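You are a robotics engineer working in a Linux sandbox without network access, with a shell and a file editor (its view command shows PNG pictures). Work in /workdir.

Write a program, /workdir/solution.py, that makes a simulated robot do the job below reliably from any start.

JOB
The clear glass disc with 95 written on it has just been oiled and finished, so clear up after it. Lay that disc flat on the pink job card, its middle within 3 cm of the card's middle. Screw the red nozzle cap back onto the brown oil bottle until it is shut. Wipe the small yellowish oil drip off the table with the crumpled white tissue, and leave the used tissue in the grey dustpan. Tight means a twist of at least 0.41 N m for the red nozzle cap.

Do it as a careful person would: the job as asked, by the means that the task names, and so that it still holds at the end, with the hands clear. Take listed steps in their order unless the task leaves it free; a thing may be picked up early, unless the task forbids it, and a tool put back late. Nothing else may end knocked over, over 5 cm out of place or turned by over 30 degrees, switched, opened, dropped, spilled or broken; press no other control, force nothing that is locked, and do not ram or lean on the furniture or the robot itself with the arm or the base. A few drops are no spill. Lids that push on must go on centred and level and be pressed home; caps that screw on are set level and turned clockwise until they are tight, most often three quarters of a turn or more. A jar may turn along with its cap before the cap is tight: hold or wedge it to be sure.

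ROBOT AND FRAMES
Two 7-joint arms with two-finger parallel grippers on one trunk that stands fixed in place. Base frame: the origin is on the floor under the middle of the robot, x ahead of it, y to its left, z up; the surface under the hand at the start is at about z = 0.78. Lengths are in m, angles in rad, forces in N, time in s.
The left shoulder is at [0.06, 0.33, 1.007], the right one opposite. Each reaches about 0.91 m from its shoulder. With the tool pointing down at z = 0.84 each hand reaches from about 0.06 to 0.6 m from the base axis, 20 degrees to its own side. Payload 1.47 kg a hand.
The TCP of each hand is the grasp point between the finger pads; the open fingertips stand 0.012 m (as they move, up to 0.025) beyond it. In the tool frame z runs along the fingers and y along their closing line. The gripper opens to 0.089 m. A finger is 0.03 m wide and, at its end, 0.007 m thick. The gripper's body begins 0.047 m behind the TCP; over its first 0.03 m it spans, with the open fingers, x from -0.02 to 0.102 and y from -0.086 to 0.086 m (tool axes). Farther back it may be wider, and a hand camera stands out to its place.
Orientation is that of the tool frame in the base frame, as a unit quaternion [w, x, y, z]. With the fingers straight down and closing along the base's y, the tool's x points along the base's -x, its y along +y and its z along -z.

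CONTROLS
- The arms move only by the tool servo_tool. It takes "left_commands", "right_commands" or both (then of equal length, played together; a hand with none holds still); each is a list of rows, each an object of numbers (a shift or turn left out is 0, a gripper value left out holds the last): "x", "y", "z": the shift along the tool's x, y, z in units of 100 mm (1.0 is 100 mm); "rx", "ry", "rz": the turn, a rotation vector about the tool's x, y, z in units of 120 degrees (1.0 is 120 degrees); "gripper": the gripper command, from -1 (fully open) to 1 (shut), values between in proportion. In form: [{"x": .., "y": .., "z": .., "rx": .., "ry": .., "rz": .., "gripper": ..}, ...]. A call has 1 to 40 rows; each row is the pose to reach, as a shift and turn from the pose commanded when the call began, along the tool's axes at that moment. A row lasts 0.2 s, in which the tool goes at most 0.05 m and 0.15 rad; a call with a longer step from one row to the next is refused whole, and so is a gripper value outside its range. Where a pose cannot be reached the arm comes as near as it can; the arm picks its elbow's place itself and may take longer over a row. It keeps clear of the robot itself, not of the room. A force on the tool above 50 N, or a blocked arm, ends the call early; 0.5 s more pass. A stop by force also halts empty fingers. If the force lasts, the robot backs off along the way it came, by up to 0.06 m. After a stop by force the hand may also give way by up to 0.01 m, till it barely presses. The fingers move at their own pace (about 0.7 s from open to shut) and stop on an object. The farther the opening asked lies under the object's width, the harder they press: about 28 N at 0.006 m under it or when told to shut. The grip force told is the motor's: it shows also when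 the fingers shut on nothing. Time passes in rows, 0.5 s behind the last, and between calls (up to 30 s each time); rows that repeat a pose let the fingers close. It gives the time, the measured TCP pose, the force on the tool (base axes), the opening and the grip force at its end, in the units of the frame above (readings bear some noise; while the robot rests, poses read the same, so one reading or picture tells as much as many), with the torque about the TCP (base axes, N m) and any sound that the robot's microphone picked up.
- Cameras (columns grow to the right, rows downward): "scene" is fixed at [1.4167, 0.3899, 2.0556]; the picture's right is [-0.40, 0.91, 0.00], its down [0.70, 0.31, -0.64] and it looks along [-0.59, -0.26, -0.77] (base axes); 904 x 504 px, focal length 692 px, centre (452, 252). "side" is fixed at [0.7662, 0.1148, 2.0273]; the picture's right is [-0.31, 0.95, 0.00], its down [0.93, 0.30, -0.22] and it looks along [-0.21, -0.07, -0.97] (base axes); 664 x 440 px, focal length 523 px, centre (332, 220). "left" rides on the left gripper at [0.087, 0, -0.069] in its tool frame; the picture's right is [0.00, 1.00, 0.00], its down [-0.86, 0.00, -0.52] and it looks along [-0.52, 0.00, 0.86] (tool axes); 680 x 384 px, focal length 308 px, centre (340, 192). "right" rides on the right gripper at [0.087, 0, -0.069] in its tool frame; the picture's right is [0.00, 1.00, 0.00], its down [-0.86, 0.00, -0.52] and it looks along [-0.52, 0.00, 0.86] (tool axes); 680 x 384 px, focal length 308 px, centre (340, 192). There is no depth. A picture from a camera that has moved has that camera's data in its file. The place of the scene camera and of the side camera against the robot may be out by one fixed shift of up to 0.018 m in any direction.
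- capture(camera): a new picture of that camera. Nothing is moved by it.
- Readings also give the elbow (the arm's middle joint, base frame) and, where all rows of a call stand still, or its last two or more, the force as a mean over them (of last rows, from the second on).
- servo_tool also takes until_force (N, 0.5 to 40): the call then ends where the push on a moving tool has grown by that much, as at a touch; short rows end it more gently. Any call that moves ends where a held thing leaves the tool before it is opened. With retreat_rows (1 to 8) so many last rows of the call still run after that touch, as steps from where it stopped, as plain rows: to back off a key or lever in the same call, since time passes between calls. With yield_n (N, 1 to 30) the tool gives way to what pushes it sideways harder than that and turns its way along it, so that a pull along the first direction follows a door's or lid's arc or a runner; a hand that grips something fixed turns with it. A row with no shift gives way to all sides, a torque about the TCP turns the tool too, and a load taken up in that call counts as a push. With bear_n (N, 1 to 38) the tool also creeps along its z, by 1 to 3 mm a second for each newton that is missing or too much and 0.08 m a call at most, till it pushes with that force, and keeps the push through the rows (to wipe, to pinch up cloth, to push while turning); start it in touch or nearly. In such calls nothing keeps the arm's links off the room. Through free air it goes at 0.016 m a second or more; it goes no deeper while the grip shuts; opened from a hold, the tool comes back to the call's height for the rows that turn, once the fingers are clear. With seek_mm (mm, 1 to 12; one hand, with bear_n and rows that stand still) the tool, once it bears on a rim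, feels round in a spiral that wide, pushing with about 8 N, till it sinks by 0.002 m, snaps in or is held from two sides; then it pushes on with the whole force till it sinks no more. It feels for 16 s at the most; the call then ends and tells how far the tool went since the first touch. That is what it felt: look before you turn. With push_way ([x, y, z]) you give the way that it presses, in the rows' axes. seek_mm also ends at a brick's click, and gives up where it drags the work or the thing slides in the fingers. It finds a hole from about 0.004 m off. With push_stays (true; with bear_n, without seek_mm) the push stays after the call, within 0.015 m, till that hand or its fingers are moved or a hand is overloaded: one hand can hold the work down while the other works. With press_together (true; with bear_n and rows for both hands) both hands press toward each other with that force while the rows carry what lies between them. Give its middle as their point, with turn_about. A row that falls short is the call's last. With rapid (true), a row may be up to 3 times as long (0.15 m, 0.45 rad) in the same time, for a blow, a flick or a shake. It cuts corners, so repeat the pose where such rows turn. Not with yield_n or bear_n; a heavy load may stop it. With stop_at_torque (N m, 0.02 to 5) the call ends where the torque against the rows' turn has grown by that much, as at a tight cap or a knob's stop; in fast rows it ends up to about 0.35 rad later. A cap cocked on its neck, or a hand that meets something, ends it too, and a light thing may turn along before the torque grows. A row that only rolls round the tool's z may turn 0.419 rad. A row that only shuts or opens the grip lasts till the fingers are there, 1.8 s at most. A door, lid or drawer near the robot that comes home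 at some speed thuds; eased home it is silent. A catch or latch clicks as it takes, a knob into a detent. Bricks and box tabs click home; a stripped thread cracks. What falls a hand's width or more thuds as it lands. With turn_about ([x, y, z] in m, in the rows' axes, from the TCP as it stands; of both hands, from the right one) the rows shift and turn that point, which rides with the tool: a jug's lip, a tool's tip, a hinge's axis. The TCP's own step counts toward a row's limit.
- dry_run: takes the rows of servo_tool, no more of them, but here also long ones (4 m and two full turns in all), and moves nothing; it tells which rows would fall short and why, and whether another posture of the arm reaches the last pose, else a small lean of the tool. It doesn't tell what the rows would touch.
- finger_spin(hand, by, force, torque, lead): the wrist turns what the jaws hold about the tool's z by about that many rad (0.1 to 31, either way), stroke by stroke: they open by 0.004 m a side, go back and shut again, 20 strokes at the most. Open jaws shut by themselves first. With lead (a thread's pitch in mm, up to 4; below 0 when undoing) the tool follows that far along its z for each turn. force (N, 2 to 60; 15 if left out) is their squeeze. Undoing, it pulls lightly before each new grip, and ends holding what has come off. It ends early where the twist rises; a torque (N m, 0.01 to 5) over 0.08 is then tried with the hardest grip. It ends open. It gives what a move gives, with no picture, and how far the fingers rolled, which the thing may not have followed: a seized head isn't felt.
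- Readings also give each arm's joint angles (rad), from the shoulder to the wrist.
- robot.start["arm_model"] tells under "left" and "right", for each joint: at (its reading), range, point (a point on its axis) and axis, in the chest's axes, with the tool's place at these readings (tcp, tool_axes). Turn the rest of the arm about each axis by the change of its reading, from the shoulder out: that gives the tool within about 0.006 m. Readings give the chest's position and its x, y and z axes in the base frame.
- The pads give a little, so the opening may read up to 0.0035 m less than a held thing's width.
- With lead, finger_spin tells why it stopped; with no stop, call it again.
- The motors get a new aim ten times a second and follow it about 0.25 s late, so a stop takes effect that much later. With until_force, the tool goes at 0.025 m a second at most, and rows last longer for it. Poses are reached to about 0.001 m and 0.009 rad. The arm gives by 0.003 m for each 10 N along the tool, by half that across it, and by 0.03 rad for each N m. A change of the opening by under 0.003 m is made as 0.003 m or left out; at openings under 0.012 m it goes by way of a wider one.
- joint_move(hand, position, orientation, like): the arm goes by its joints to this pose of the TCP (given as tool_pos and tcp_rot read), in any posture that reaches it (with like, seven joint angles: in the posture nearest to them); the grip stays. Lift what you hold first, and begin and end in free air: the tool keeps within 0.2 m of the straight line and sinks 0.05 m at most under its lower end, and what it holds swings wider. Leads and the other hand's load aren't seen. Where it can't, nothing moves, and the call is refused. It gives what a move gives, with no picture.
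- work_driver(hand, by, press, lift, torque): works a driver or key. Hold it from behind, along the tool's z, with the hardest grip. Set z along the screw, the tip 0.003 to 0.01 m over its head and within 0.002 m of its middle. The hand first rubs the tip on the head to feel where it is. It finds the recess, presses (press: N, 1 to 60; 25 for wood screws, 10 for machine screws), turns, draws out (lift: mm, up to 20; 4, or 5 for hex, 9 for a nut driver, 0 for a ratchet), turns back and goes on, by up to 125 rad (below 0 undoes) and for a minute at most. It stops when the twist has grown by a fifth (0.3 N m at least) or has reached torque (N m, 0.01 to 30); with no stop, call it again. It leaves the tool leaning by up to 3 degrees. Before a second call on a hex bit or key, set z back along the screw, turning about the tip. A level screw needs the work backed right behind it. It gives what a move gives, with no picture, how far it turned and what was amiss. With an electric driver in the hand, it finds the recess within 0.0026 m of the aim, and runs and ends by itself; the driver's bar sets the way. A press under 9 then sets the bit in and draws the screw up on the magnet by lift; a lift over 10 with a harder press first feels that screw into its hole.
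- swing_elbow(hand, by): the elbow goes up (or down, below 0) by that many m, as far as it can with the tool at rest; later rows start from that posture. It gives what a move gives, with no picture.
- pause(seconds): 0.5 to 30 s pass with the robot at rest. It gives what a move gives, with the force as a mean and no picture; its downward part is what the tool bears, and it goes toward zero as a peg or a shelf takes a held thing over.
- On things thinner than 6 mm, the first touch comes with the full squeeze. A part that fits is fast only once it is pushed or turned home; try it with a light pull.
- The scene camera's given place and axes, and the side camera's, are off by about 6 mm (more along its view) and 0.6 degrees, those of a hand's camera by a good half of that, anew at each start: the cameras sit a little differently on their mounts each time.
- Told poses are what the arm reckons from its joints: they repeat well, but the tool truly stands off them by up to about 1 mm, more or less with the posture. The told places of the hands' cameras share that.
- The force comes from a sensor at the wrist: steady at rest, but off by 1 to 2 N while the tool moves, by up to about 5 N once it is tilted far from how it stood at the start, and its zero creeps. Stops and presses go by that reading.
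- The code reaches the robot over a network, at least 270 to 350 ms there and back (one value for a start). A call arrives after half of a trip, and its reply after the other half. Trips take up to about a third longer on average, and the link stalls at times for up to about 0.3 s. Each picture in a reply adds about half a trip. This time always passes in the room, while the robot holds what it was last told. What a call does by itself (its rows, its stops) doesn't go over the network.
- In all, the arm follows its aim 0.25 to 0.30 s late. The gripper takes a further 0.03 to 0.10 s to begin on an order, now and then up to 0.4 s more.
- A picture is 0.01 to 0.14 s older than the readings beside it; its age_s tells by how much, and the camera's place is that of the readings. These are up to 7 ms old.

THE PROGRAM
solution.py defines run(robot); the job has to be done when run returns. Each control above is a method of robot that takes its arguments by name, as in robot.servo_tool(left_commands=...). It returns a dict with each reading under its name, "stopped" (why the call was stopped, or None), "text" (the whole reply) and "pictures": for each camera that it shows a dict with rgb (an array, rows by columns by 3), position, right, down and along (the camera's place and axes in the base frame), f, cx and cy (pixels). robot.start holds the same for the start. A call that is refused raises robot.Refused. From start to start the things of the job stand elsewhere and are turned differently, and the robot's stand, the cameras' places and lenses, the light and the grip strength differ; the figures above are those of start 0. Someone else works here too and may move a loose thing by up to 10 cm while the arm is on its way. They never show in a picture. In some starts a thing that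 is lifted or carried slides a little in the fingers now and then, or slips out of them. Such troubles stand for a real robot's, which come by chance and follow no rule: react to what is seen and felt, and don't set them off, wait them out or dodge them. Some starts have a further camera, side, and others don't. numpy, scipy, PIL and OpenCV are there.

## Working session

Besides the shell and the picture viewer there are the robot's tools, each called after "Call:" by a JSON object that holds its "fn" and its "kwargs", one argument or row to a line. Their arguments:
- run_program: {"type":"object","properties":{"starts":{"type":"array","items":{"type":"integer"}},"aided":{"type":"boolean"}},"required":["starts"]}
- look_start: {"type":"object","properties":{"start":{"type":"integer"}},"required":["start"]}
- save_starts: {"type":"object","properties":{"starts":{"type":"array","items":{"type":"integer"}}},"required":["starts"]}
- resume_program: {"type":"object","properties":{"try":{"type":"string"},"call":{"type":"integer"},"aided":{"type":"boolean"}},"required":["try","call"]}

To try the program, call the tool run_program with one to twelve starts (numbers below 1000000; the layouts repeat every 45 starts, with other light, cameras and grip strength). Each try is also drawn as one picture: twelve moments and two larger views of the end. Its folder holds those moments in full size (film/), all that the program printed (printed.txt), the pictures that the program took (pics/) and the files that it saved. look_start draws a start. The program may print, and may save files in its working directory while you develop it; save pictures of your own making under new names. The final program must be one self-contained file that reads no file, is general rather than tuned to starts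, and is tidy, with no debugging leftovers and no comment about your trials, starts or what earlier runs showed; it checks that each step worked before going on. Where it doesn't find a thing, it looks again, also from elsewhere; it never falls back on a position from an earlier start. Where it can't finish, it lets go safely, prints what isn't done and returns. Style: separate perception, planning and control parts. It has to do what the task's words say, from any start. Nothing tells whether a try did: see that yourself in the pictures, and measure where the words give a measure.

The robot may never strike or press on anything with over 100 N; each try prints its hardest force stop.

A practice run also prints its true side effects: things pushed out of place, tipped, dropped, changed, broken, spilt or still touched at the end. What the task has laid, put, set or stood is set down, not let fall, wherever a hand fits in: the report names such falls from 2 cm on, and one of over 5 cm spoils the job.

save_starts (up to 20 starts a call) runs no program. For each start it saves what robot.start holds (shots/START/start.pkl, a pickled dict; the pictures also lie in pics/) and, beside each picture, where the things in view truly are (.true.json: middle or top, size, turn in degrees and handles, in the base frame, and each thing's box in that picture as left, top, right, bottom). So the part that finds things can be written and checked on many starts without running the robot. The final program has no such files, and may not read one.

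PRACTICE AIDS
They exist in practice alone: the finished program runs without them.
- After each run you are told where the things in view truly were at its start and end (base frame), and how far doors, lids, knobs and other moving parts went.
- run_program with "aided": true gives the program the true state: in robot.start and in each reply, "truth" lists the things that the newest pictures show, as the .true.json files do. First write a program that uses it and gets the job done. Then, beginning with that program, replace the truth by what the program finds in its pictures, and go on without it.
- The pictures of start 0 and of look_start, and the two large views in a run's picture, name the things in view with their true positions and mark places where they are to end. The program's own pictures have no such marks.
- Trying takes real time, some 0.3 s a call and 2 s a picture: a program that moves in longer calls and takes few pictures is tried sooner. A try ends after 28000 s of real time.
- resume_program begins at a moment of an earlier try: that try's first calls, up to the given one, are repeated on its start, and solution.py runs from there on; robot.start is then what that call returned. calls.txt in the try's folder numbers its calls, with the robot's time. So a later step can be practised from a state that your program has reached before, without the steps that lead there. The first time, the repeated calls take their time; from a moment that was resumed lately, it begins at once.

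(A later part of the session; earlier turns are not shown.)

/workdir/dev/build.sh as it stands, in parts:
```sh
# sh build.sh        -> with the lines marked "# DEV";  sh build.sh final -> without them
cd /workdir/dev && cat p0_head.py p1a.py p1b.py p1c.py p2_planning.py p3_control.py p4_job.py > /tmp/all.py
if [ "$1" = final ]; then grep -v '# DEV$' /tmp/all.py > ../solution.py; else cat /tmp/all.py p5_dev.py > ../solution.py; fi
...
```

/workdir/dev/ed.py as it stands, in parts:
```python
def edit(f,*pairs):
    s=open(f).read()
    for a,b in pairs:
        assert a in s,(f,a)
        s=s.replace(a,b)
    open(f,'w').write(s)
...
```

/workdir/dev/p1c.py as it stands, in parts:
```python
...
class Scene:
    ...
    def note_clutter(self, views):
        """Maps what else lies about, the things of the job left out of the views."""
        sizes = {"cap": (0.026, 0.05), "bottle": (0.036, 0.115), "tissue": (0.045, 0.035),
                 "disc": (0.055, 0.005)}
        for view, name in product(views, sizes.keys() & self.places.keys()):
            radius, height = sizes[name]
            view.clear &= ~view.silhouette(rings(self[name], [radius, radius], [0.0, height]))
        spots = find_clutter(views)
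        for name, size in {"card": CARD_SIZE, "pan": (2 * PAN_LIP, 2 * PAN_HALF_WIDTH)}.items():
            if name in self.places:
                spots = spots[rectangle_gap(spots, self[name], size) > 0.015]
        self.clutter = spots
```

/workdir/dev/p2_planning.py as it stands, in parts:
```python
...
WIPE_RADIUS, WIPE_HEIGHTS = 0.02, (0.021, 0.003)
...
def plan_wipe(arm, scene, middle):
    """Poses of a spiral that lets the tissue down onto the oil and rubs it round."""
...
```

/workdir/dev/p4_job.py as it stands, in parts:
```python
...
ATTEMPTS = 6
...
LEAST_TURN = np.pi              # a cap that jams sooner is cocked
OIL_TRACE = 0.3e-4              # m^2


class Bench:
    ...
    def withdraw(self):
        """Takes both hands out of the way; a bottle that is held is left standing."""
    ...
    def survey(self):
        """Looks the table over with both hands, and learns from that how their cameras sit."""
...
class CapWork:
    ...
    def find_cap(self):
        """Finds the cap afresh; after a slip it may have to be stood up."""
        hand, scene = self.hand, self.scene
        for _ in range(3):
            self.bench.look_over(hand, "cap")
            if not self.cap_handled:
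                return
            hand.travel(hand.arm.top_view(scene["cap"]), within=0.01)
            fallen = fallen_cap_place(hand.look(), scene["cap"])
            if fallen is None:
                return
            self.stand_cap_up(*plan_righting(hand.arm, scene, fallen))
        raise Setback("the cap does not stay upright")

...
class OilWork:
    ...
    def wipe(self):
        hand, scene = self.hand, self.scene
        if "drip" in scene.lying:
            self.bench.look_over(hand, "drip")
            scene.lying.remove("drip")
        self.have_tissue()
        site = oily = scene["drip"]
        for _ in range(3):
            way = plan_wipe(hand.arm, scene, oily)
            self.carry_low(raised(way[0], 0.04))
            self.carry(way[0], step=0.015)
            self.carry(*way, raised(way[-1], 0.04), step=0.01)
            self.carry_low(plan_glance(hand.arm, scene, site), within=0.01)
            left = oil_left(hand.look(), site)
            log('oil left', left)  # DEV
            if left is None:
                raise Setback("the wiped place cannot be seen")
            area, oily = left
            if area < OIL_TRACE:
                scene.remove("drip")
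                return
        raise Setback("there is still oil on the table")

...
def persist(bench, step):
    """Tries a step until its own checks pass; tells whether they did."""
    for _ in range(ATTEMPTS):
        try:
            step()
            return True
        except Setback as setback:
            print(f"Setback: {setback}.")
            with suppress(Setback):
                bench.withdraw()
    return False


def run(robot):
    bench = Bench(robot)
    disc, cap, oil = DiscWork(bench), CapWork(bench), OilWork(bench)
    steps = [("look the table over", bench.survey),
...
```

```bash
cd /workdir/dev; cat p2_planning.py p3_control.py
```

```text
# ======================================================================================
# Planning
# ======================================================================================

STEEPEST_UPRIGHT_LEAN = 1.2
WRIST_RANGE = np.pi - 0.45      # of the heading, either way from the arm's own bearing
CLUTTER_HEIGHT = 0.06
ARM_GAP = np.array([0.0, 0.0, 0.018, 0.018])    # the robot keeps its arms this much further apart
ROBOT_POSTS = [(0.06, 0.33, 0.075, 0.5), (0.06, -0.33, 0.075, 0.5), (0.0, 0.0, 0.06, 0.9)]

DISC_OFFSET = 0.031     # the disc is wider than the jaws open, so they take it by a chord
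DISC_LIFT = 0.012
CAP_OPENING, CAP_GRIP_HEIGHT = 0.048, 0.003
# Ways to stand a fallen cap up, in degrees: heading against its nozzle, first lean, last lean.
RIGHTINGS = [(0, -35, 60), (180, 55, -35), (0, -15, 60), (180, 40, -35)]
NECK_OPENING, NECK_GRIP_HEIGHT, BOTTLE_LIFT = 0.06, 0.098, 0.013
HOLD_HEIGHT, HOLD_LEAN, HOLD_SHORT, HOLD_RUN_UP = 0.057, np.radians(85), 0.014, 0.03
SWING_Z, HIGH_CARRY_Z = TABLE + 0.30, TABLE + 0.24
# Spheres (x, y, z, radius) in tool axes around what the fingers carry.
CAP_LOAD, TISSUE_LOAD = (0.0, 0.0, 0.02, 0.0165), (0.0, 0.0, 0.02, 0.035)
TISSUE_GRIP_HEIGHTS = {"tissue": 0.0225, "used tissue": 0.01}
WIPE_RADIUS, WIPE_HEIGHTS = 0.02, (0.021, 0.003)
DROP_OPENING = 0.05
# Postures of the right arm with its hand level, pointing to the right or left of the forearm.
LEVEL_POSTURES = np.array([[1.2, 0.9, -0.2, 1.6, -1.9, 1.1, 2.6], [1.0, 1.0, -0.6, 1.6, 2.4, 1.4, -2.4]])


class Arm:
    """What one arm can reach, and by which way."""

    def __init__(self, readings, side):
        model = readings["arm_model"][side]
        chest, turn = np.array(readings["chest position"]), np.array(readings["chest axes"])
        self.rest = np.array(model["at"])
        self.limits = np.transpose(model["range"]) + [[0.12], [-0.12]]
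        self.points, self.axes = model["point"] @ turn + chest, model["axis"] @ turn
        self.tcp, self.tool = model["tcp"] @ turn + chest, (model["tool_axes"] @ turn).T
        self.shoulder = self.points[0, :2]
        self.outward = 1 if side == "left" else -1
        self.length = np.linalg.norm(np.diff(self.points[[0, 3, 5]], axis=0), axis=1).sum()
        *offset, self.hand_length = (self.tcp - self.points[5]) @ self.tool
        self.wrist_offset = np.hypot(*offset)

    def bearing_to(self, xy):
        return bearing(np.asarray(xy)[..., :2] - self.shoulder)

    def headings(self, xy, count=25):
        return self.bearing_to(xy) + np.linspace(-WRIST_RANGE, WRIST_RANGE, count)

    def shortfall(self, poses):
        """By how much the wrist would be too far from the shoulder; below 0 within reach."""
        fingers = tool_axes(poses)[..., 2]
        span = poses[..., :3] - self.hand_length * fingers - self.points[0]
        along = (span * fingers).sum(-1)
        across = np.linalg.norm(np.cross(span, fingers), axis=-1)
        return np.hypot(along, across - self.wrist_offset) - self.length

    def reaches(self, poses, spare=0.014):
        """For poses with the hand upright or leaning."""
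        turn = poses[..., 3] - self.bearing_to(poses)
        nearest = 0.18 + 0.28 * np.maximum(np.sin(poses[..., 4]) * np.cos(turn), 0)
        return ((self.shortfall(poses) < -spare) & (distance(poses, self.shoulder) > nearest)
                & (np.abs(turn) < WRIST_RANGE + 0.01))

    def pulled_in(self, pose):
        """The pose, brought toward the shoulder if it is out of reach."""
        excess = max(self.shortfall(pose) + 0.012, 0.0)
        return make_pose(pose[:2] - 1.15 * excess * direction(self.bearing_to(pose)), *pose[2:])

    def route(self, start, goal, z):
        """Waypoints up to that height, round the shoulder and down again."""
        ends = [[distance(pose, self.shoulder), self.bearing_to(pose), max(pose[2], z), *pose[3:]]
                for pose in (start, goal)]
        way = np.linspace(*ends, 3 + int(abs(ends[0][1] - ends[1][1]) / 0.35))
        way[:, :2] = self.shoulder + way[:, :1] * direction(way[:, 1])
        up, down = (self.pulled_in(raised(pose, 0.5 * max(z - pose[2], 0))) for pose in (start, goal))
        return [up, *map(self.pulled_in, way), down, goal]

    def overview(self, xy, turn=0.0):
        """A pose from which the camera sees a place and all around it, clear of the fingers."""
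        toward, span = self.bearing_to(xy), distance(xy, self.shoulder)
        lean = np.interp(span, [0.5, 0.72], [0.35, 0.75])
        back = min(np.interp(lean, [0.35, 0.75], [0.08, 0.22]), span - 0.28)
        stand = xy[:2] - back * direction(toward + (turn if back > 0.07 else 0.0))
        return self.pulled_in(make_pose(stand, TABLE + 0.27, toward + turn, lean))

    def top_view(self, xy):
        """A pose that has the camera straight above a place."""
        pose = make_pose(xy, TABLE + 0.22, self.bearing_to(xy), 0.35)
        return self.pulled_in(shifted(pose, -tool_axes(pose) @ CAMERA_MOUNT))

    def forward(self, joints):
        """TCP, tool axes, and a point and the axis of each joint, for many postures at once."""
        turn, shift = np.tile(np.eye(3), (len(joints), 1, 1)), np.zeros((len(joints), 3))
        points, axes = [], []
        for point, axis, angle in zip(self.points, self.axes, (joints - self.rest).T):
            points.append(turn @ point + shift)
            axes.append(turn @ axis)
            turn = turn @ Rotation.from_rotvec(angle[:, None] * axis).as_matrix()
            shift = points[-1] - turn @ point
        return turn @ self.tcp + shift, turn @ self.tool, np.stack(points, 1), np.stack(axes, 1)

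    def solve(self, poses, joints):
        """Postures near the given ones that reach the poses, and which of them do."""
        for _ in range(60):
            tcp, tool, points, axes = self.forward(joints)
            turn = Rotation.from_matrix(tool_axes(poses) @ tool.transpose(0, 2, 1)).as_rotvec()
            error = np.hstack([poses[:, :3] - tcp, 0.25 * turn])
            effect = np.concatenate([np.cross(axes, tcp[:, None] - points), 0.25 * axes], 2)
            damped = effect.transpose(0, 2, 1) @ effect + 1e-4 * np.eye(6)
            step = (effect @ np.linalg.solve(damped, error[..., None]))[..., 0]
            step /= np.maximum(1, np.abs(step).max(1, keepdims=True) / 0.3)
            joints = np.clip(joints + step, *self.limits)
        return joints, np.linalg.norm(error, axis=1) < 0.001

    def forearm(self, joints):
        """Spheres (x, y, z, radius) along the forearm and wrist of one posture."""
        points = self.forward(joints[None])[2][0]
        centres = np.vstack([np.linspace(points[3], points[5], 8), points[6]])
        return np.column_stack([centres, np.full(len(centres), 0.06)])


def densified(waypoints, step, turn):
    """Poses along straight stretches between waypoints, without the first one."""
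    poses = []
    for a, b in zip(waypoints[:-1], waypoints[1:]):
        steps = max(np.linalg.norm(b[:3] - a[:3]) / step, np.linalg.norm(b[3:] - a[3:]) / turn)
        poses.extend(np.linspace(a, b, int(steps + 0.99) + 1)[1:])
    return np.array(poses or waypoints[-1:])


def tips_at(xy, height, opening, heading, lean=0.0):
    """Poses that put the fingertips over a place, their lowest corner at that height."""
    reach, lean = fingertip_reach(opening), np.asarray(lean, float)
    tcp = np.asarray(xy)[..., :2] - (reach * np.sin(lean))[..., None] * direction(heading)
    return make_pose(tcp, TABLE + height + reach * np.cos(lean) + 0.015 * np.abs(np.sin(lean)), heading, lean)


def hand_spheres(opening):
    """Spheres (x, y, z, radius) in tool axes that fill the hand."""
    gap, tip = opening / 2, fingertip_reach(opening)
    one_side = [(-0.009, gap + 0.003, tip - 0.006, 0.006), (0.009, gap + 0.003, tip - 0.006, 0.006),
                (0.0, gap + 0.005, tip - 0.030, 0.016), (0.0, gap + 0.014, tip - 0.055, 0.019),
                (0.0, gap + 0.022, -0.065, 0.020), (0.0, 0.030, -0.070, 0.023),
                (0.0, 0.018, -0.100, 0.036), (0.0, 0.018, -0.130, 0.036), (-0.036, 0.012, -0.100, 0.023)]
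    middle = [(0.095, 0.0, -0.080, 0.024), (0.062, 0.0, -0.105, 0.018),
              *[(0.0, 0.0, -back, 0.042) for back in (0.17, 0.22, 0.27)]]
    return np.vstack([one_side, np.multiply(one_side, [1, -1, 1, 1]), middle])


def spheres_at(poses, spheres):
    centres = poses[..., None, :3] + spheres[:, :3] @ np.swapaxes(tool_axes(poses), -1, -2)
    return np.concatenate([centres, np.broadcast_to(spheres[:, 3:], centres.shape[:-1] + (1,))], -1)


def posts_under(spheres):
    return np.column_stack([spheres[:, :2], spheres[:, 3], spheres[:, 2] + spheres[:, 3] - TABLE])


def posts_of(name, place):
    """Upright cylinders (x, y, radius, height) that fill a thing."""
    if name == "card":
        parts = [(x, y, 0.024, 0.002) for x in (-0.045, -0.015, 0.015, 0.045) for y in (-0.019, 0.019)]
    elif name == "pan":
        parts = [(PAN_BACK, y, 0.012, PAN_WALL) for y in np.linspace(-PAN_HALF_WIDTH, PAN_HALF_WIDTH, 11)]
        parts += [(x, side * PAN_HALF_WIDTH, 0.012, np.interp(x, [PAN_KNEE, PAN_LIP], [PAN_WALL, 0.008]))
                  for x in np.linspace(PAN_BACK, PAN_LIP, 10) for side in (-1, 1)]
        parts += [(x, 0.0, 0.015, 0.066) for x in np.linspace(PAN_HANDLE, PAN_BACK, 6)]
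    else:
        parts = [(0.0, 0.0, *part) for part in {
            "disc": [(DISC_RADIUS, 0.008)], "cap": [(0.0165, 0.02), (0.006, 0.044)],
            "bottle": [(0.0255, 0.085), (0.0165, 0.113), (0.006, 0.142)],
            "tissue": [(0.035, 0.035)], "used tissue": [(0.035, 0.035)], "drip": [(0.025, 0.02)]}[name]]
    parts = np.array(parts)
    return np.column_stack([placed(parts[:, :3], [*place, 0.0])[:, :2], parts[:, 2:]])


def obstacles(scene, *left_out):
    clutter = np.column_stack([scene.clutter, np.tile([0.01, CLUTTER_HEIGHT], (len(scene.clutter), 1))])
    things = [posts_of(name, place) for name, place in scene.places.items() if name not in left_out]
    return np.vstack([ROBOT_POSTS, clutter, *things])


def clearance(spheres, posts, enough=0.03):
    """The least gap between each set of spheres and the posts, counted up to what is enough."""
    flat = spheres.reshape(-1, 4)
    least = np.full(len(flat), enough)
    for x, y, radius, height in posts:
        aside = np.hypot(flat[:, 0] - x, flat[:, 1] - y) - radius
        near = np.flatnonzero(aside < flat[:, 3] + enough)
        aside, above = aside[near], flat[near, 2] - TABLE - height
        gap = np.hypot(np.maximum(aside, 0), np.maximum(above, 0)) + np.minimum(np.maximum(aside, above), 0)
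        least[near] = np.minimum(least[near], gap - flat[near, 3])
    return least.reshape(spheres.shape[:-1]).min(-1)


def roomiest(arm, poses, opening, posts, least, liking=0.0, spare=0.014):
    """The pose in reach that has the most room around the hand, or None if all are too tight."""
    room = clearance(spheres_at(poses, hand_spheres(opening)), posts)
    twist = np.abs(poses[:, 3] - arm.bearing_to(poses))
    merit = np.where(arm.reaches(poses, spare) & (room > least),
                     room - 0.002 * twist - 0.03 * np.abs(poses[:, 4]) + liking, -np.inf)
    return poses[merit.argmax()] if np.isfinite(merit.max()) else None


def plan_pinch(arm, xy, height, opening, posts, leans=(0.0,), least=0.007):
    heading, lean = np.reshape(np.meshgrid(arm.headings(xy), leans), (2, -1))
    return roomiest(arm, tips_at(xy, height, opening, heading, lean), opening, posts, least)


def plan_carry_height(arm, start, goal, posts, opening, load):
    """The lowest height at which the route between two poses is free for a hand and its load."""
    spheres = np.vstack([hand_spheres(opening), load])
    for z in np.arange(goal[2], HIGH_CARRY_Z, 0.02):
        way = densified(arm.route(start, goal, z)[1:-2], 0.015, 0.15)
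        if clearance(spheres_at(way, spheres), posts).min() > 0.015:
            return z
    return HIGH_CARRY_Z


def plan_disc_carry(arm, scene):
    """The side of the hand on which the disc lies, and the poses from its grasp to the card.

    The disc goes just over the table and round what stands there; only where no such way
    is free does it go over the top.
    """
    disc, card = scene["disc"][:2], scene["card"][:2]
    posts, hand = obstacles(scene, "disc", "card"), hand_spheres(FULL_OPEN)
    headings = arm.bearing_to((disc + card) / 2) + np.radians(np.arange(-180, 181, 15))
    middle = (disc + card) / 2
    detours = [middle + by * direction(angle) for by in (0.05, 0.1, 0.15) for angle in np.arange(0, 6.2, np.pi / 4)]
    detours = [middle] + sorted((via for via in detours if via[0] > 0.25),
                                key=lambda via: distance(via, disc) + distance(via, card))

    def holding(xy, heading, side, height=0.0):
        return ahead(tips_at(xy, height, FULL_OPEN, heading), -side * DISC_OFFSET)

    def room(poses, side):
        rim = [side * DISC_OFFSET, 0] + (DISC_RADIUS - 0.008) * direction(np.arange(0, 6.2, np.pi / 6))
        load = np.column_stack([rim, np.tile([fingertip_reach(FULL_OPEN) - 0.008, 0.008], (len(rim), 1))])
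        return np.where(arm.reaches(poses), clearance(spheres_at(poses, np.vstack([hand, load])), posts), -1.0)

    ends = []
    for side in (1, -1):
        grasps, drops = holding(disc, headings, side), holding(card, headings, side)
        grasp_room, drop_room = (np.minimum(room(poses, side), room(ahead(poses, -side * 0.012), side))
                                 for poses in (grasps, drops))
        off_card = clearance(spheres_at(grasps, hand), posts_of("card", scene["card"]), 0.01)
        ends += [(min(grasp_room[i], drop_room[j]) + off_card[i] + 0.002 * side - 0.006 * abs(headings[i] - headings[j])
                  - 0.002 * abs(headings[i] - arm.bearing_to(disc)), side, headings[i], headings[j])
                 for i in np.flatnonzero(grasp_room > 0.006) for j in np.flatnonzero(drop_room > 0.006)]
    if not ends:
        raise Setback("there is no room to take the disc or to lay it down")
    ends.sort(reverse=True)
    ends = np.array(ends[:250])
    for via in detours:
        line = np.vstack([np.linspace(disc, via, 9)[:-1], np.linspace(via, card, 9)])
        ways = np.array([holding(line, np.linspace(first, last, len(line)), side, DISC_LIFT)
                         for _, side, first, last in ends])
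        least = np.zeros(len(ends))
        for side in (1, -1):
            chosen = ends[:, 1] == side
            least[chosen] = room(ways[chosen], side)[:, 1:-1].min(1)
        if least.max() > 0.012:
            best = np.where(least > 0.012, least + ends[:, 0], -1).argmax()
            return ends[best, 1], ways[best]
    _, side, first, last = ends[0]
    start, goal = holding(disc, first, side, DISC_LIFT), holding(card, last, side, DISC_LIFT)
    return side, np.array([start, *arm.route(start, goal, TRAVEL_Z)])


def plan_hold(holder, turner, scene, bottle):
    """How the holder takes a bottle that stands there, such that the turner still gets at the cap.

    Gives the holder's pose, its posture high above it and the posts that stand for its arm.
    """
    if not turner.reaches(make_pose(bottle, TABLE + 0.16, turner.bearing_to(bottle))):
        return None
    turns = np.radians([-75, -65, -55, -45, -35, -25, 25, 35, 45, 55, 65, 75])
    poses = ahead(make_pose(bottle, TABLE + HOLD_HEIGHT, holder.bearing_to(bottle) + turns, HOLD_LEAN), -HOLD_SHORT)
    posts, hand = obstacles(scene, "bottle", "drip"), hand_spheres(FULL_OPEN)
    room = np.minimum(*(clearance(spheres_at(ahead(poses, -by), hand), posts) for by in (0.0, HOLD_RUN_UP)))
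    if room.max() < 0.008:
        return None
    joints, reached = holder.solve(poses, LEVEL_POSTURES[(turns > 0).astype(int)])
    high = raised(ahead(poses, -HOLD_RUN_UP), SWING_Z - TABLE - HOLD_HEIGHT)
    high_joints, reached_high = holder.solve(high, joints)
    reached &= reached_high & (joints[:, 3] > 0.75) & (np.abs(high_joints - joints).max(1) < 1.2)
    plans = []
    for i in np.flatnonzero(reached & (room > 0.008)):
        forearm = holder.forearm(joints[i])
        own = posts_under(np.vstack([spheres_at(poses[i], hand_spheres(0.05)), forearm]))
        around_cap = np.vstack([obstacles(scene, "bottle", "cap"), posts_of("bottle", bottle), own + ARM_GAP])
        if "cap" in scene.places:
            grasp = plan_pinch(turner, scene["cap"], CAP_GRIP_HEIGHT, CAP_OPENING, around_cap)
            room[i] = 0.0 if grasp is None else min(
                room[i], clearance(spheres_at(grasp, hand_spheres(CAP_OPENING)), around_cap))
        if room[i] > 0.009 and clearance(forearm, posts) > 0.01:
            plans.append((room[i] - 0.01 * abs(abs(turns[i]) - 0.7), poses[i], high_joints[i], own))
    return max(plans, key=lambda plan: plan[0])[1:] if plans else None


def plan_bottle_shift(arm, scene, goal):
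    """The grasp for a straight, low carry of the bottle by its neck, or None."""
    start, posts = scene["bottle"], obstacles(scene, "bottle")
    line = np.linspace(start, goal, 8)
    if clearance(np.column_stack([at_height(line[1:], 0.004), np.full(7, 0.0255)]), posts) < 0.004:
        return None
    heading, lean = np.reshape(np.meshgrid(arm.headings(start), [0.0, 0.25, 0.5]), (2, -1))
    ways = tips_at(line[:, None], NECK_GRIP_HEIGHT, NECK_OPENING, heading, lean)
    free = arm.reaches(ways) & (clearance(spheres_at(ways, hand_spheres(NECK_OPENING)), posts) > 0.01)
    return roomiest(arm, ways[0], NECK_OPENING, posts, 0.01, np.where(free.all(0), 0.0, -np.inf))


def plan_bottle_place(holder, turner, scene):
    """The nearest place, if possible its own, where the bottle can be held and capped."""
    bottle = scene["bottle"]
    if plan_hold(holder, turner, scene, bottle):
        return bottle
    errors = [(0.0, 0.0), (0.003, 0.003), (-0.003, -0.003)]
    for by, angle in product((0.035, 0.07, 0.1, 0.13, 0.17, 0.22, 0.28), np.arange(16) * np.pi / 8):
        place = bottle + by * direction(angle)
        if (place[0] > 0.28 and plan_bottle_shift(turner, scene, place) is not None
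                and all(plan_hold(holder, turner, scene, place + error) for error in errors)):
            return place
    raise Setback("there is no place to hold the bottle")


def plan_righting(arm, scene, cap):
    """Poses to take a fallen cap by its skirt, and to set it down tipped toward its foot."""
    posts, toward = obstacles(scene, "cap"), arm.bearing_to(cap)
    by, angle, turn = np.reshape(np.meshgrid([0.0, 0.05, 0.1], np.arange(8) * np.pi / 4, [-0.5, 0, 0.5]), (3, -1))
    spots = cap[:2] + by[:, None] * direction(angle)
    for from_nozzle, first_lean, last_lean in np.radians(RIGHTINGS):
        heading = toward + wrap(cap[2] + from_nozzle - toward)
        grasp = ahead(tips_at(cap, CAP_GRIP_HEIGHT, CAP_OPENING, heading, first_lean), 0.006 * np.sin(first_lean))
        drops = tips_at(spots, 0.0, CAP_OPENING, toward + turn, last_lean)
        drop = roomiest(arm, drops, CAP_OPENING, posts + [0.0, 0.0, 0.01, 0.0], 0.005, -0.1 * by)
        if drop is not None and roomiest(arm, grasp[None], CAP_OPENING, posts, 0.005) is not None:
            return grasp, drop
    raise Setback("there is no room to stand the cap up")


def plan_tissue_pinch(arm, scene, name):
    """The pose from which the open fingers shut on the tissue's top, or None."""
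    heading, lean = np.reshape(np.meshgrid(arm.headings(scene[name]), [0.0, 0.3, 0.55, 0.8]), (2, -1))
    poses = tips_at(scene[name], TISSUE_GRIP_HEIGHTS[name], 0.0, heading, lean)
    return roomiest(arm, poses, FULL_OPEN, obstacles(scene, name, "drip"), 0.004)


def plan_wipe(arm, scene, middle):
    """Poses of a spiral that lets the tissue down onto the oil and rubs it round."""
    posts = obstacles(scene, "drip") + [0.0, 0.0, WIPE_RADIUS, 0.0]
    pose = plan_pinch(arm, middle, WIPE_HEIGHTS[1], 0.0, posts, leans=(0.0, -0.3, 0.3))
    if pose is None:
        raise Setback("there is no room to wipe")
    share = np.linspace(0, 1, 120)
    radius = np.interp(share, [0, 0.1, 0.55, 0.8, 1], [0.004, 0.012, WIPE_RADIUS, WIPE_RADIUS, 0.008])
    angle = np.cumsum(np.minimum(0.007 / radius, 0.6))
    rise = np.interp(share, [0, 0.7], [WIPE_HEIGHTS[0] - WIPE_HEIGHTS[1], 0.0])
    return make_pose(pose[:2] + radius[:, None] * direction(angle), pose[2] + rise, *pose[3:])


def plan_glance(arm, scene, site):
    """A low pose from which the camera sees a place past the tissue in the fingers."""
    poses = ahead(make_pose(site, TABLE + 0.16, arm.headings(site), 0.35), -0.095)
    pose = roomiest(arm, poses, 0.0, obstacles(scene) + [0.0, 0.0, 0.02, 0.03], 0.0)
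    return arm.overview(site) if pose is None else pose


def plan_pan_drop(arm, scene):
    """A pose that holds the tissue just over the dustpan's floor, as near its middle as may be."""
    x, y, height, turn, lean = np.reshape(np.meshgrid(
        np.linspace(-0.048, 0.048, 9), np.linspace(-0.075, 0.075, 7), [0.015, 0.025, 0.035],
        [-0.25, 0.0, 0.25], np.radians([0, 20, 33, 45, 53])), (5, -1))
    xy = placed(np.column_stack([x, y, 0 * x]), scene["pan"])
    poses = tips_at(xy, PAN_FLOOR + height, 0.0, arm.bearing_to(xy) + turn, lean)
    off_middle = np.maximum(np.abs(x) / PAN_FRONT, np.abs(y) / PAN_HALF_WIDTH)
    pose = roomiest(arm, poses, DROP_OPENING, obstacles(scene), 0.005,
                    -0.06 * off_middle ** 2 - height - np.maximum(arm.shortfall(poses) + 0.025, 0), spare=0.005)
    if pose is None:
        raise Setback("the dustpan is out of reach")
    return pose


# ======================================================================================
# Control
# ======================================================================================

# The openings at which the fingers stop on each thing.
GRIP_WIDTHS = {"disc": (0.084, 0.092), "cap": (0.028, 0.037), "bottle": (0.043, 0.055),
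               "bottle's neck": (0.018, 0.04), "tissue": (0.0003, 0.02)}


class Link:
    """The robot with its latest readings."""

    def __init__(self, robot):
        self.robot = robot
        self.readings = dict(robot.start)

    def call(self, control, **arguments):
        try:
            reply = getattr(self.robot, control)(**arguments)
        except self.robot.Refused as refusal:
            raise Setback(f"{control} was refused: {refusal}") from None
        self.readings.update(reply)
        return reply


class Hand:
    """One arm with its gripper and camera."""

    def __init__(self, link, side):
        self.link, self.side = link, side
        self.arm = Arm(link.readings, side)
        self.mount_error = np.zeros(6)

    def reading(self, name):
        return np.array(self.link.readings[f"{self.side}_{name}"])

    @property
    def axes(self):
        return Rotation.from_quat(np.roll(self.reading("tcp_rot"), -1)).as_matrix()

    @property
    def opening(self):
        return float(self.reading("grip_width"))

    @property
    def pose(self):
        """The measured pose, its heading counted along the wrist's range."""
        position, axes = self.reading("tool_pos"), self.axes
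        heading = np.arctan2(axes[0, 1], -axes[1, 1])
        lean = np.arctan2(axes[2, 0], -axes[2, 2])
        near = self.arm.bearing_to(position)
        if lean < STEEPEST_UPRIGHT_LEAN:
            near += self.arm.outward * self.reading("joint angles")[6]
        return np.array([*position, near + wrap(heading - near), lean])

    def holds(self, name):
        narrowest, widest = GRIP_WIDTHS[name]
        return narrowest < self.opening < widest

    def check_hold(self, name):
        if not self.holds(name):
            raise Setback(f"the {name} is not in the {self.side} hand")

    def look(self):
        picture = self.link.call("capture", camera=self.side)["pictures"][self.side]
        blocks = finger_blocks(self.opening) + ([TISSUE_BLOCK] if self.holds("tissue") else [])
        hidden = [self.reading("tool_pos") + block @ self.axes.T for block in blocks]
        return View(picture, self.mount_error, hidden)

    def servo(self, rows, **options):
        return self.link.call("servo_tool", **{f"{self.side}_commands": rows}, **options)["stopped"]

    def set_opening(self, opening):
        command = float(np.clip(1 - 2 * opening / FULL_OPEN, -1, 1))
        self.servo([{"gripper": command}])

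    def follow(self, waypoints, step=0.035, turn=0.12, **options):
        """Goes through the poses; returns why the robot stopped early, or None."""
        poses = densified([self.pose, *waypoints], step, turn)
        while len(poses):
            origin, axes = self.reading("tool_pos"), self.axes
            swept = np.abs(poses[:, 3:] - self.pose[3:]).sum(1)
            count = int(np.clip((np.maximum.accumulate(swept) < 2.6).sum(), 1, 40))
            part, poses = poses[:count], poses[count:]
            shifts = (part[:, :3] - origin) @ axes / 0.1
            turns = Rotation.from_matrix(axes.T @ tool_axes(part)).as_rotvec() / np.radians(120)
            rows = [dict(zip(("x", "y", "z", "rx", "ry", "rz"), row))
                    for row in np.hstack([shifts, turns]).tolist()]
            stopped = self.servo(rows, **options)
            if stopped:
                return stopped
        return None

    def miss(self, pose):
        """How far the hand is from a pose, a radian counting as 0.1 m."""
        angle = Rotation.from_matrix(self.axes.T @ tool_axes(pose)).magnitude()
        return max(np.linalg.norm(self.reading("tool_pos") - pose[:3]), 0.1 * angle)

    def go(self, *waypoints, within=0.003, **options):
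        """Goes through free air, and corrects what is left of the way."""
        stopped = self.follow(waypoints, **options)
        for _ in range(2):
            if not stopped and within < self.miss(waypoints[-1]) < 0.06:
                stopped = self.follow(waypoints[-1:], **options)
        if stopped or self.miss(waypoints[-1]) > within + 0.004:
            raise Setback(f"the {self.side} hand did not get there: {stopped or 'it fell short'}")

    def travel(self, pose, z=TRAVEL_Z, **options):
        """Rises clear of the table, swings round the shoulder and comes down to the pose."""
        self.go(*self.arm.route(self.pose, pose, z), **options)

    def swing(self, pose, joints):
        """Goes by the joints, for a change of the arm's posture high above the table."""
        orientation = np.roll(Rotation.from_matrix(tool_axes(pose)).as_quat(), 1)
        reply = self.link.call("joint_move", hand=self.side, position=pose[:3].tolist(),
                               orientation=orientation.tolist(), like=joints.tolist())
        if reply["stopped"] or self.miss(pose) > 0.01:
            raise Setback(f"the {self.side} arm did not change its posture")

    def touch_down(self, pose, force=3.0):
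        """Goes slowly toward the pose; tells whether it met something on the way."""
        return self.follow([pose], step=0.003, until_force=force) is not None

    def spin(self, by, torque):
        """Screws what the fingers hold along its thread; gives how far they rolled."""
        reply = self.link.call("finger_spin", hand=self.side, by=by, force=20.0, torque=torque,
                               lead=float(np.copysign(3.0, by)))
        log('spin', reply["stopped"][:30] if reply["stopped"] else None, reply["fingers rolled"], end='; ')  # DEV
        return abs(reply["fingers rolled"])

    def meets_twist(self, torque):
        """Turns a little clockwise with the fingers shut; tells whether that much torque resists."""
        self.set_opening(0.0)
        stopped = self.follow([self.pose - [0, 0, 0, 0.2, 0]], turn=0.015, stop_at_torque=torque)
        return "torque" in (stopped or "")
```

```bash
cd /workdir/dev; cat ed.py; cat > e1.py <<'EOF'
from ed import edit
edit('p4_job.py',
('''    """Tries a step until its own checks pass; tells whether they did."""
    for _ in range(ATTEMPTS):
''','''    """Tries a step until its own checks pass; tells whether they did.

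    When the same thing goes wrong twice running, the whole table is looked over anew.
    """
    last_trouble = None
    for _ in range(ATTEMPTS):
'''),
('''            with suppress(Setback):
                bench.withdraw()
    return False
''','''            with suppress(Setback):
                bench.withdraw()
                if str(setback) == last_trouble:
                    bench.survey()
                    bench.withdraw()
            last_trouble = str(setback)
    return False
'''),
('''OIL_TRACE = 0.3e-4              # m^2
''','''OIL_TRACES = (0.5e-5, 1e-5, 3e-5)   # the area (m^2) that calls for more, after each round of wiping
'''),
('''        for _ in range(3):
            way = plan_wipe(hand.arm, scene, oily)
''','''        for trace in OIL_TRACES:
            way = plan_wipe(hand.arm, scene, oily)
'''),
('if area < OIL_TRACE:','if area < trace:'))
edit('p1c.py',
('''        sizes = {"cap": (0.026, 0.05), "bottle": (0.036, 0.115), "tissue": (0.045, 0.035),
                 "disc": (0.055, 0.005)}
''','''        sizes = {"cap": (0.026, 0.05), "bottle": (0.036, 0.115), "disc": (0.055, 0.005),
                 "tissue": (0.045, 0.035), "used tissue": (0.045, 0.035)}
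'''))
edit('p2_planning.py', ('WIPE_RADIUS, WIPE_HEIGHTS = 0.02,','WIPE_RADIUS, WIPE_HEIGHTS = 0.022,'))
EOF
python3 e1.py; sh build.sh; cat ev3.py; awk 'length>100{print FILENAME":"FNR": "length}' p0_head.py p1?.py p2_planning.py p3_control.py p4_job.py | wc -l
```

```text
def edit(f,*pairs):
    s=open(f).read()
    for a,b in pairs:
        assert a in s,(f,a)
        s=s.replace(a,b)
    open(f,'w').write(s)
def between(f,a,b,new):
    s=open(f).read(); i=s.index(a); j=s.index(b,i) if b else len(s)
    open(f,'w').write(s[:i]+new+s[j:])
exec(open('ev.py').read())
for f in ['p1c.py','p2_planning.py']: exec(compile(open(f).read(),f,'exec'))
from common import load
np.set_printoptions(precision=2,suppress=True,linewidth=200)
def truth_scene(T):
    sc=Scene(); P=sc.places
    for k,n in dict(disc='seamed glass disc',cap='red nozzle cap',bottle='oil bottle',tissue='crumpled tissue').items(): P[k]=np.array(T[n]['centre'][:2])
    P['card']=np.array([*T['job card']['centre'][:2],np.radians(T['job card']['yaw'])])
    P['pan']=np.array([*T['dustpan']['top'][:2],np.radians(T['dustpan']['yaw'])])
    P['drip']=P['tissue']+[-.155,.15]
    c=np.array(T['curled sandpaper']['centre'][:2]); g=Grid.around(c,0.06,0.012).xy.reshape(-1,2); sc.clutter=g[distance(g,c)<0.048]
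    return sc
if __name__=='__main__':
  for s in range(45):
    d,T=load(s); sc=truth_scene(T); L,R=Arm(d,'left'),Arm(d,'right'); t=time.time(); out=f'{s:2d}'
    try:
        side,way=plan_disc_carry(L,sc)
        out+=' disc side %+d h %4.0f>%4.0f det %.2f%s'%(side,np.degrees(way[0,3]),np.degrees(way[-1,3]),distance(way[1:],way[:-1]).sum()-distance(way[0],way[-1]),' HIGH' if way[:,2].max()>.9 else '')
        sc.places['disc']=sc['card'][:2]
        b=plan_bottle_place(R,L,sc); out+=' | shift %.3f'%distance(b,sc['bottle'])
        pose,q,own=plan_hold(R,L,sc,b); out+=' turn %3.0f'%np.degrees(pose[3]-R.bearing_to(b))
        del sc.places['cap']
        p=plan_tissue_pinch(R,sc,'tissue'); sc.remove('tissue'); out+=' | tissue h %4.0f l %2.0f'%tuple(np.degrees(p[3:])); out+=' gl %3.0f'%np.degrees(plan_glance(R,sc,sc['drip'])[3])
        w=plan_wipe(R,sc,sc['drip']); out+=' wipe h %4.0f l %3.0f'%tuple(np.degrees(w[0,3:]))
        p=plan_pan_drop(R,sc); out+=' | pan r %.2f lean %2.0f off %.3f'%(distance(p,R.shoulder),np.degrees(p[4]),distance(ahead(p,0.025*np.sin(p[4])),sc['pan']))
    except Setback as e: out+=' !! '+str(e)
    print(out,'%.1fs'%(time.time()-t))
51
```

```bash
cd /workdir/dev; awk 'length>100{print FILENAME":"FNR": "$0}' p0_head.py p1?.py p2_planning.py p3_control.py p4_job.py; python3 ev3.py | grep -c '!!'; python3 ev3.py | awk '{print $0}' | grep -o 'wipe h.*l *-\?[0-9]* |' | awk '{print $5}' | sort | uniq -c
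```

```text
p1a.py:76:         table = self.clear & (ground > WORK_AREA[0] + [0.12, 0.0]).all(2) & (ground < WORK_AREA[1]).all(2)
p1a.py:78:         self.rgb = (rgb + 4) / (np.median(rgb[table] if table.sum() > 500 else rgb.reshape(-1, 3), 0) + 4)
p1a.py:83:         return cv2.fillConvexPoly(np.zeros(self.clear.shape, np.uint8), cv2.convexHull(pixels), 1) > 0
p1a.py:89:         return cv2.remap(layer, pixels, None, cv2.INTER_LINEAR, borderMode=cv2.BORDER_REPLICATE), seen
p1a.py:140: TISSUE_BLOCK = np.array([(x, y, z) for x in (-0.03, 0.022) for y in (-0.034, 0.034) for z in (0, 0.042)])
p1b.py:18:     return [np.argwhere(labels == i) for i in range(1, count) if stats[i, cv2.CC_STAT_AREA] >= smallest]
p1b.py:36:     overlap = np.minimum(inside, likeness)[near].sum() / (np.maximum(inside, likeness)[near].sum() + 1)
p1b.py:48:     pink = ramp((red + blue) / green, 2.12, 2.28) * ramp(blue / green, 1.02, 1.08) * ramp(red, 0.65, 0.85)
p1b.py:104:     """Some thousand telling pixels, as (column, row), in a body's silhouette, and their likeness."""
p1b.py:176:     mask, likeness = (red > 1.7 * green) & (green < 1.22 * blue) & (green < 0.62), cap_likeness(view)
p1b.py:190:     upright, fallen = fit_upright(view, likeness, CAP_OUTLINE, near), fit_fallen_cap(view, likeness, near)
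p1b.py:238:         if compact and narrowest < min(sides) and 0.04 < max(sides) < 0.1 and seen[border].mean() > 0.8:
p1b.py:244:                 yield Sighting(grid.place(np.average(blob, 0, paleness)), ramp(paleness.sum(), 0, 2000))
p1b.py:275:             yield Sighting(middle, ramp(oil[tuple(blob.T)].mean(), 0.0, 0.3) * ramp(len(blob), 0, 200))
p1b.py:281:     weights = [seen * (distance(grid.xy, view.camera.position) < 0.5) for view, (_, seen) in zip(views, samples)]
p1b.py:321:     if DEBUG: print('pan %.2f %.2f in %.2f out %.2f shown %.2f' % (score, fit.match, inside, outside, shown), place)  # DEV
p1c.py:6:     odd = [(view.grey < 0.5) | (view.grey > 1.7) | (np.ptp(view.rgb, axis=2) > 0.45 * view.rgb.max(2))
p1c.py:13:     """Which things of the job lie on the table, where they were last seen, and what else is there."""
p1c.py:47:         """Looks for what is wanted and all that lies about; gives what showed and what has moved."""
p2_planning.py:27: LEVEL_POSTURES = np.array([[1.2, 0.9, -0.2, 1.6, -1.9, 1.1, 2.6], [1.0, 1.0, -0.6, 1.6, 2.4, 1.4, -2.4]])
p2_planning.py:78:         up, down = (self.pulled_in(raised(pose, 0.5 * max(z - pose[2], 0))) for pose in (start, goal))
p2_planning.py:138:     return make_pose(tcp, TABLE + height + reach * np.cos(lean) + 0.015 * np.abs(np.sin(lean)), heading, lean)
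p2_planning.py:147:                 (0.0, 0.018, -0.100, 0.036), (0.0, 0.018, -0.130, 0.036), (-0.036, 0.012, -0.100, 0.023)]
p2_planning.py:165:         parts = [(x, y, 0.024, 0.002) for x in (-0.045, -0.015, 0.015, 0.045) for y in (-0.019, 0.019)]
p2_planning.py:167:         parts = [(PAN_BACK, y, 0.012, PAN_WALL) for y in np.linspace(-PAN_HALF_WIDTH, PAN_HALF_WIDTH, 11)]
p2_planning.py:168:         parts += [(x, side * PAN_HALF_WIDTH, 0.012, np.interp(x, [PAN_KNEE, PAN_LIP], [PAN_WALL, 0.008]))
p2_planning.py:175:             "tissue": [(0.035, 0.035)], "used tissue": [(0.035, 0.035)], "drip": [(0.025, 0.02)]}[name]]
p2_planning.py:181:     clutter = np.column_stack([scene.clutter, np.tile([0.01, CLUTTER_HEIGHT], (len(scene.clutter), 1))])
p2_planning.py:194:         gap = np.hypot(np.maximum(aside, 0), np.maximum(above, 0)) + np.minimum(np.maximum(aside, above), 0)
p2_planning.py:233:     detours = [middle + by * direction(angle) for by in (0.05, 0.1, 0.15) for angle in np.arange(0, 6.2, np.pi / 4)]
p2_planning.py:241:         rim = [side * DISC_OFFSET, 0] + (DISC_RADIUS - 0.008) * direction(np.arange(0, 6.2, np.pi / 6))
p2_planning.py:242:         load = np.column_stack([rim, np.tile([fingertip_reach(FULL_OPEN) - 0.008, 0.008], (len(rim), 1))])
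p2_planning.py:243:         return np.where(arm.reaches(poses), clearance(spheres_at(poses, np.vstack([hand, load])), posts), -1.0)
p2_planning.py:248:         grasp_room, drop_room = (np.minimum(room(poses, side), room(ahead(poses, -side * 0.012), side))
p2_planning.py:251:         ends += [(min(grasp_room[i], drop_room[j]) + off_card[i] + 0.002 * side - 0.006 * abs(headings[i] - headings[j])
p2_planning.py:253:                  for i in np.flatnonzero(grasp_room > 0.006) for j in np.flatnonzero(drop_room > 0.006)]
p2_planning.py:282:     poses = ahead(make_pose(bottle, TABLE + HOLD_HEIGHT, holder.bearing_to(bottle) + turns, HOLD_LEAN), -HOLD_SHORT)
p2_planning.py:284:     room = np.minimum(*(clearance(spheres_at(ahead(poses, -by), hand), posts) for by in (0.0, HOLD_RUN_UP)))
p2_planning.py:295:         around_cap = np.vstack([obstacles(scene, "bottle", "cap"), posts_of("bottle", bottle), own + ARM_GAP])
p2_planning.py:313:     free = arm.reaches(ways) & (clearance(spheres_at(ways, hand_spheres(NECK_OPENING)), posts) > 0.01)
p2_planning.py:334:     by, angle, turn = np.reshape(np.meshgrid([0.0, 0.05, 0.1], np.arange(8) * np.pi / 4, [-0.5, 0, 0.5]), (3, -1))
p2_planning.py:338:         grasp = ahead(tips_at(cap, CAP_GRIP_HEIGHT, CAP_OPENING, heading, first_lean), 0.006 * np.sin(first_lean))
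p2_planning.py:348:     heading, lean = np.reshape(np.meshgrid(arm.headings(scene[name]), [0.0, 0.3, 0.55, 0.8]), (2, -1))
p2_planning.py:360:     radius = np.interp(share, [0, 0.1, 0.55, 0.8, 1], [0.004, 0.012, WIPE_RADIUS, WIPE_RADIUS, 0.008])
p2_planning.py:382:                     -0.06 * off_middle ** 2 - height - np.maximum(arm.shortfall(poses) + 0.025, 0), spare=0.005)
p3_control.py:130:         log('spin', reply["stopped"][:30] if reply["stopped"] else None, reply["fingers rolled"], end='; ')  # DEV
p3_control.py:134:         """Turns a little clockwise with the fingers shut; tells whether that much torque resists."""
p4_job.py:75:         if len(self.scene.places) < 7: log('survey misses', {*self.scene.lying, 'pan'} - set(self.scene.places))  # DEV
p4_job.py:122:             hand.go(hand.arm.pulled_in(raised(shifted(pose, self.scene[name] - planned_for), 0.055)))
p4_job.py:249:             hand.go(raised(hand.pose, 0.05), make_pose(hand.pose[:2], TABLE + 0.14, hand.pose[3]), within=0.01)
p4_job.py:428:         pose = self.bench.close_in(hand, name, lambda: plan_tissue_pinch(hand.arm, scene, name), FULL_OPEN)
0
     44 0
      1 17
```

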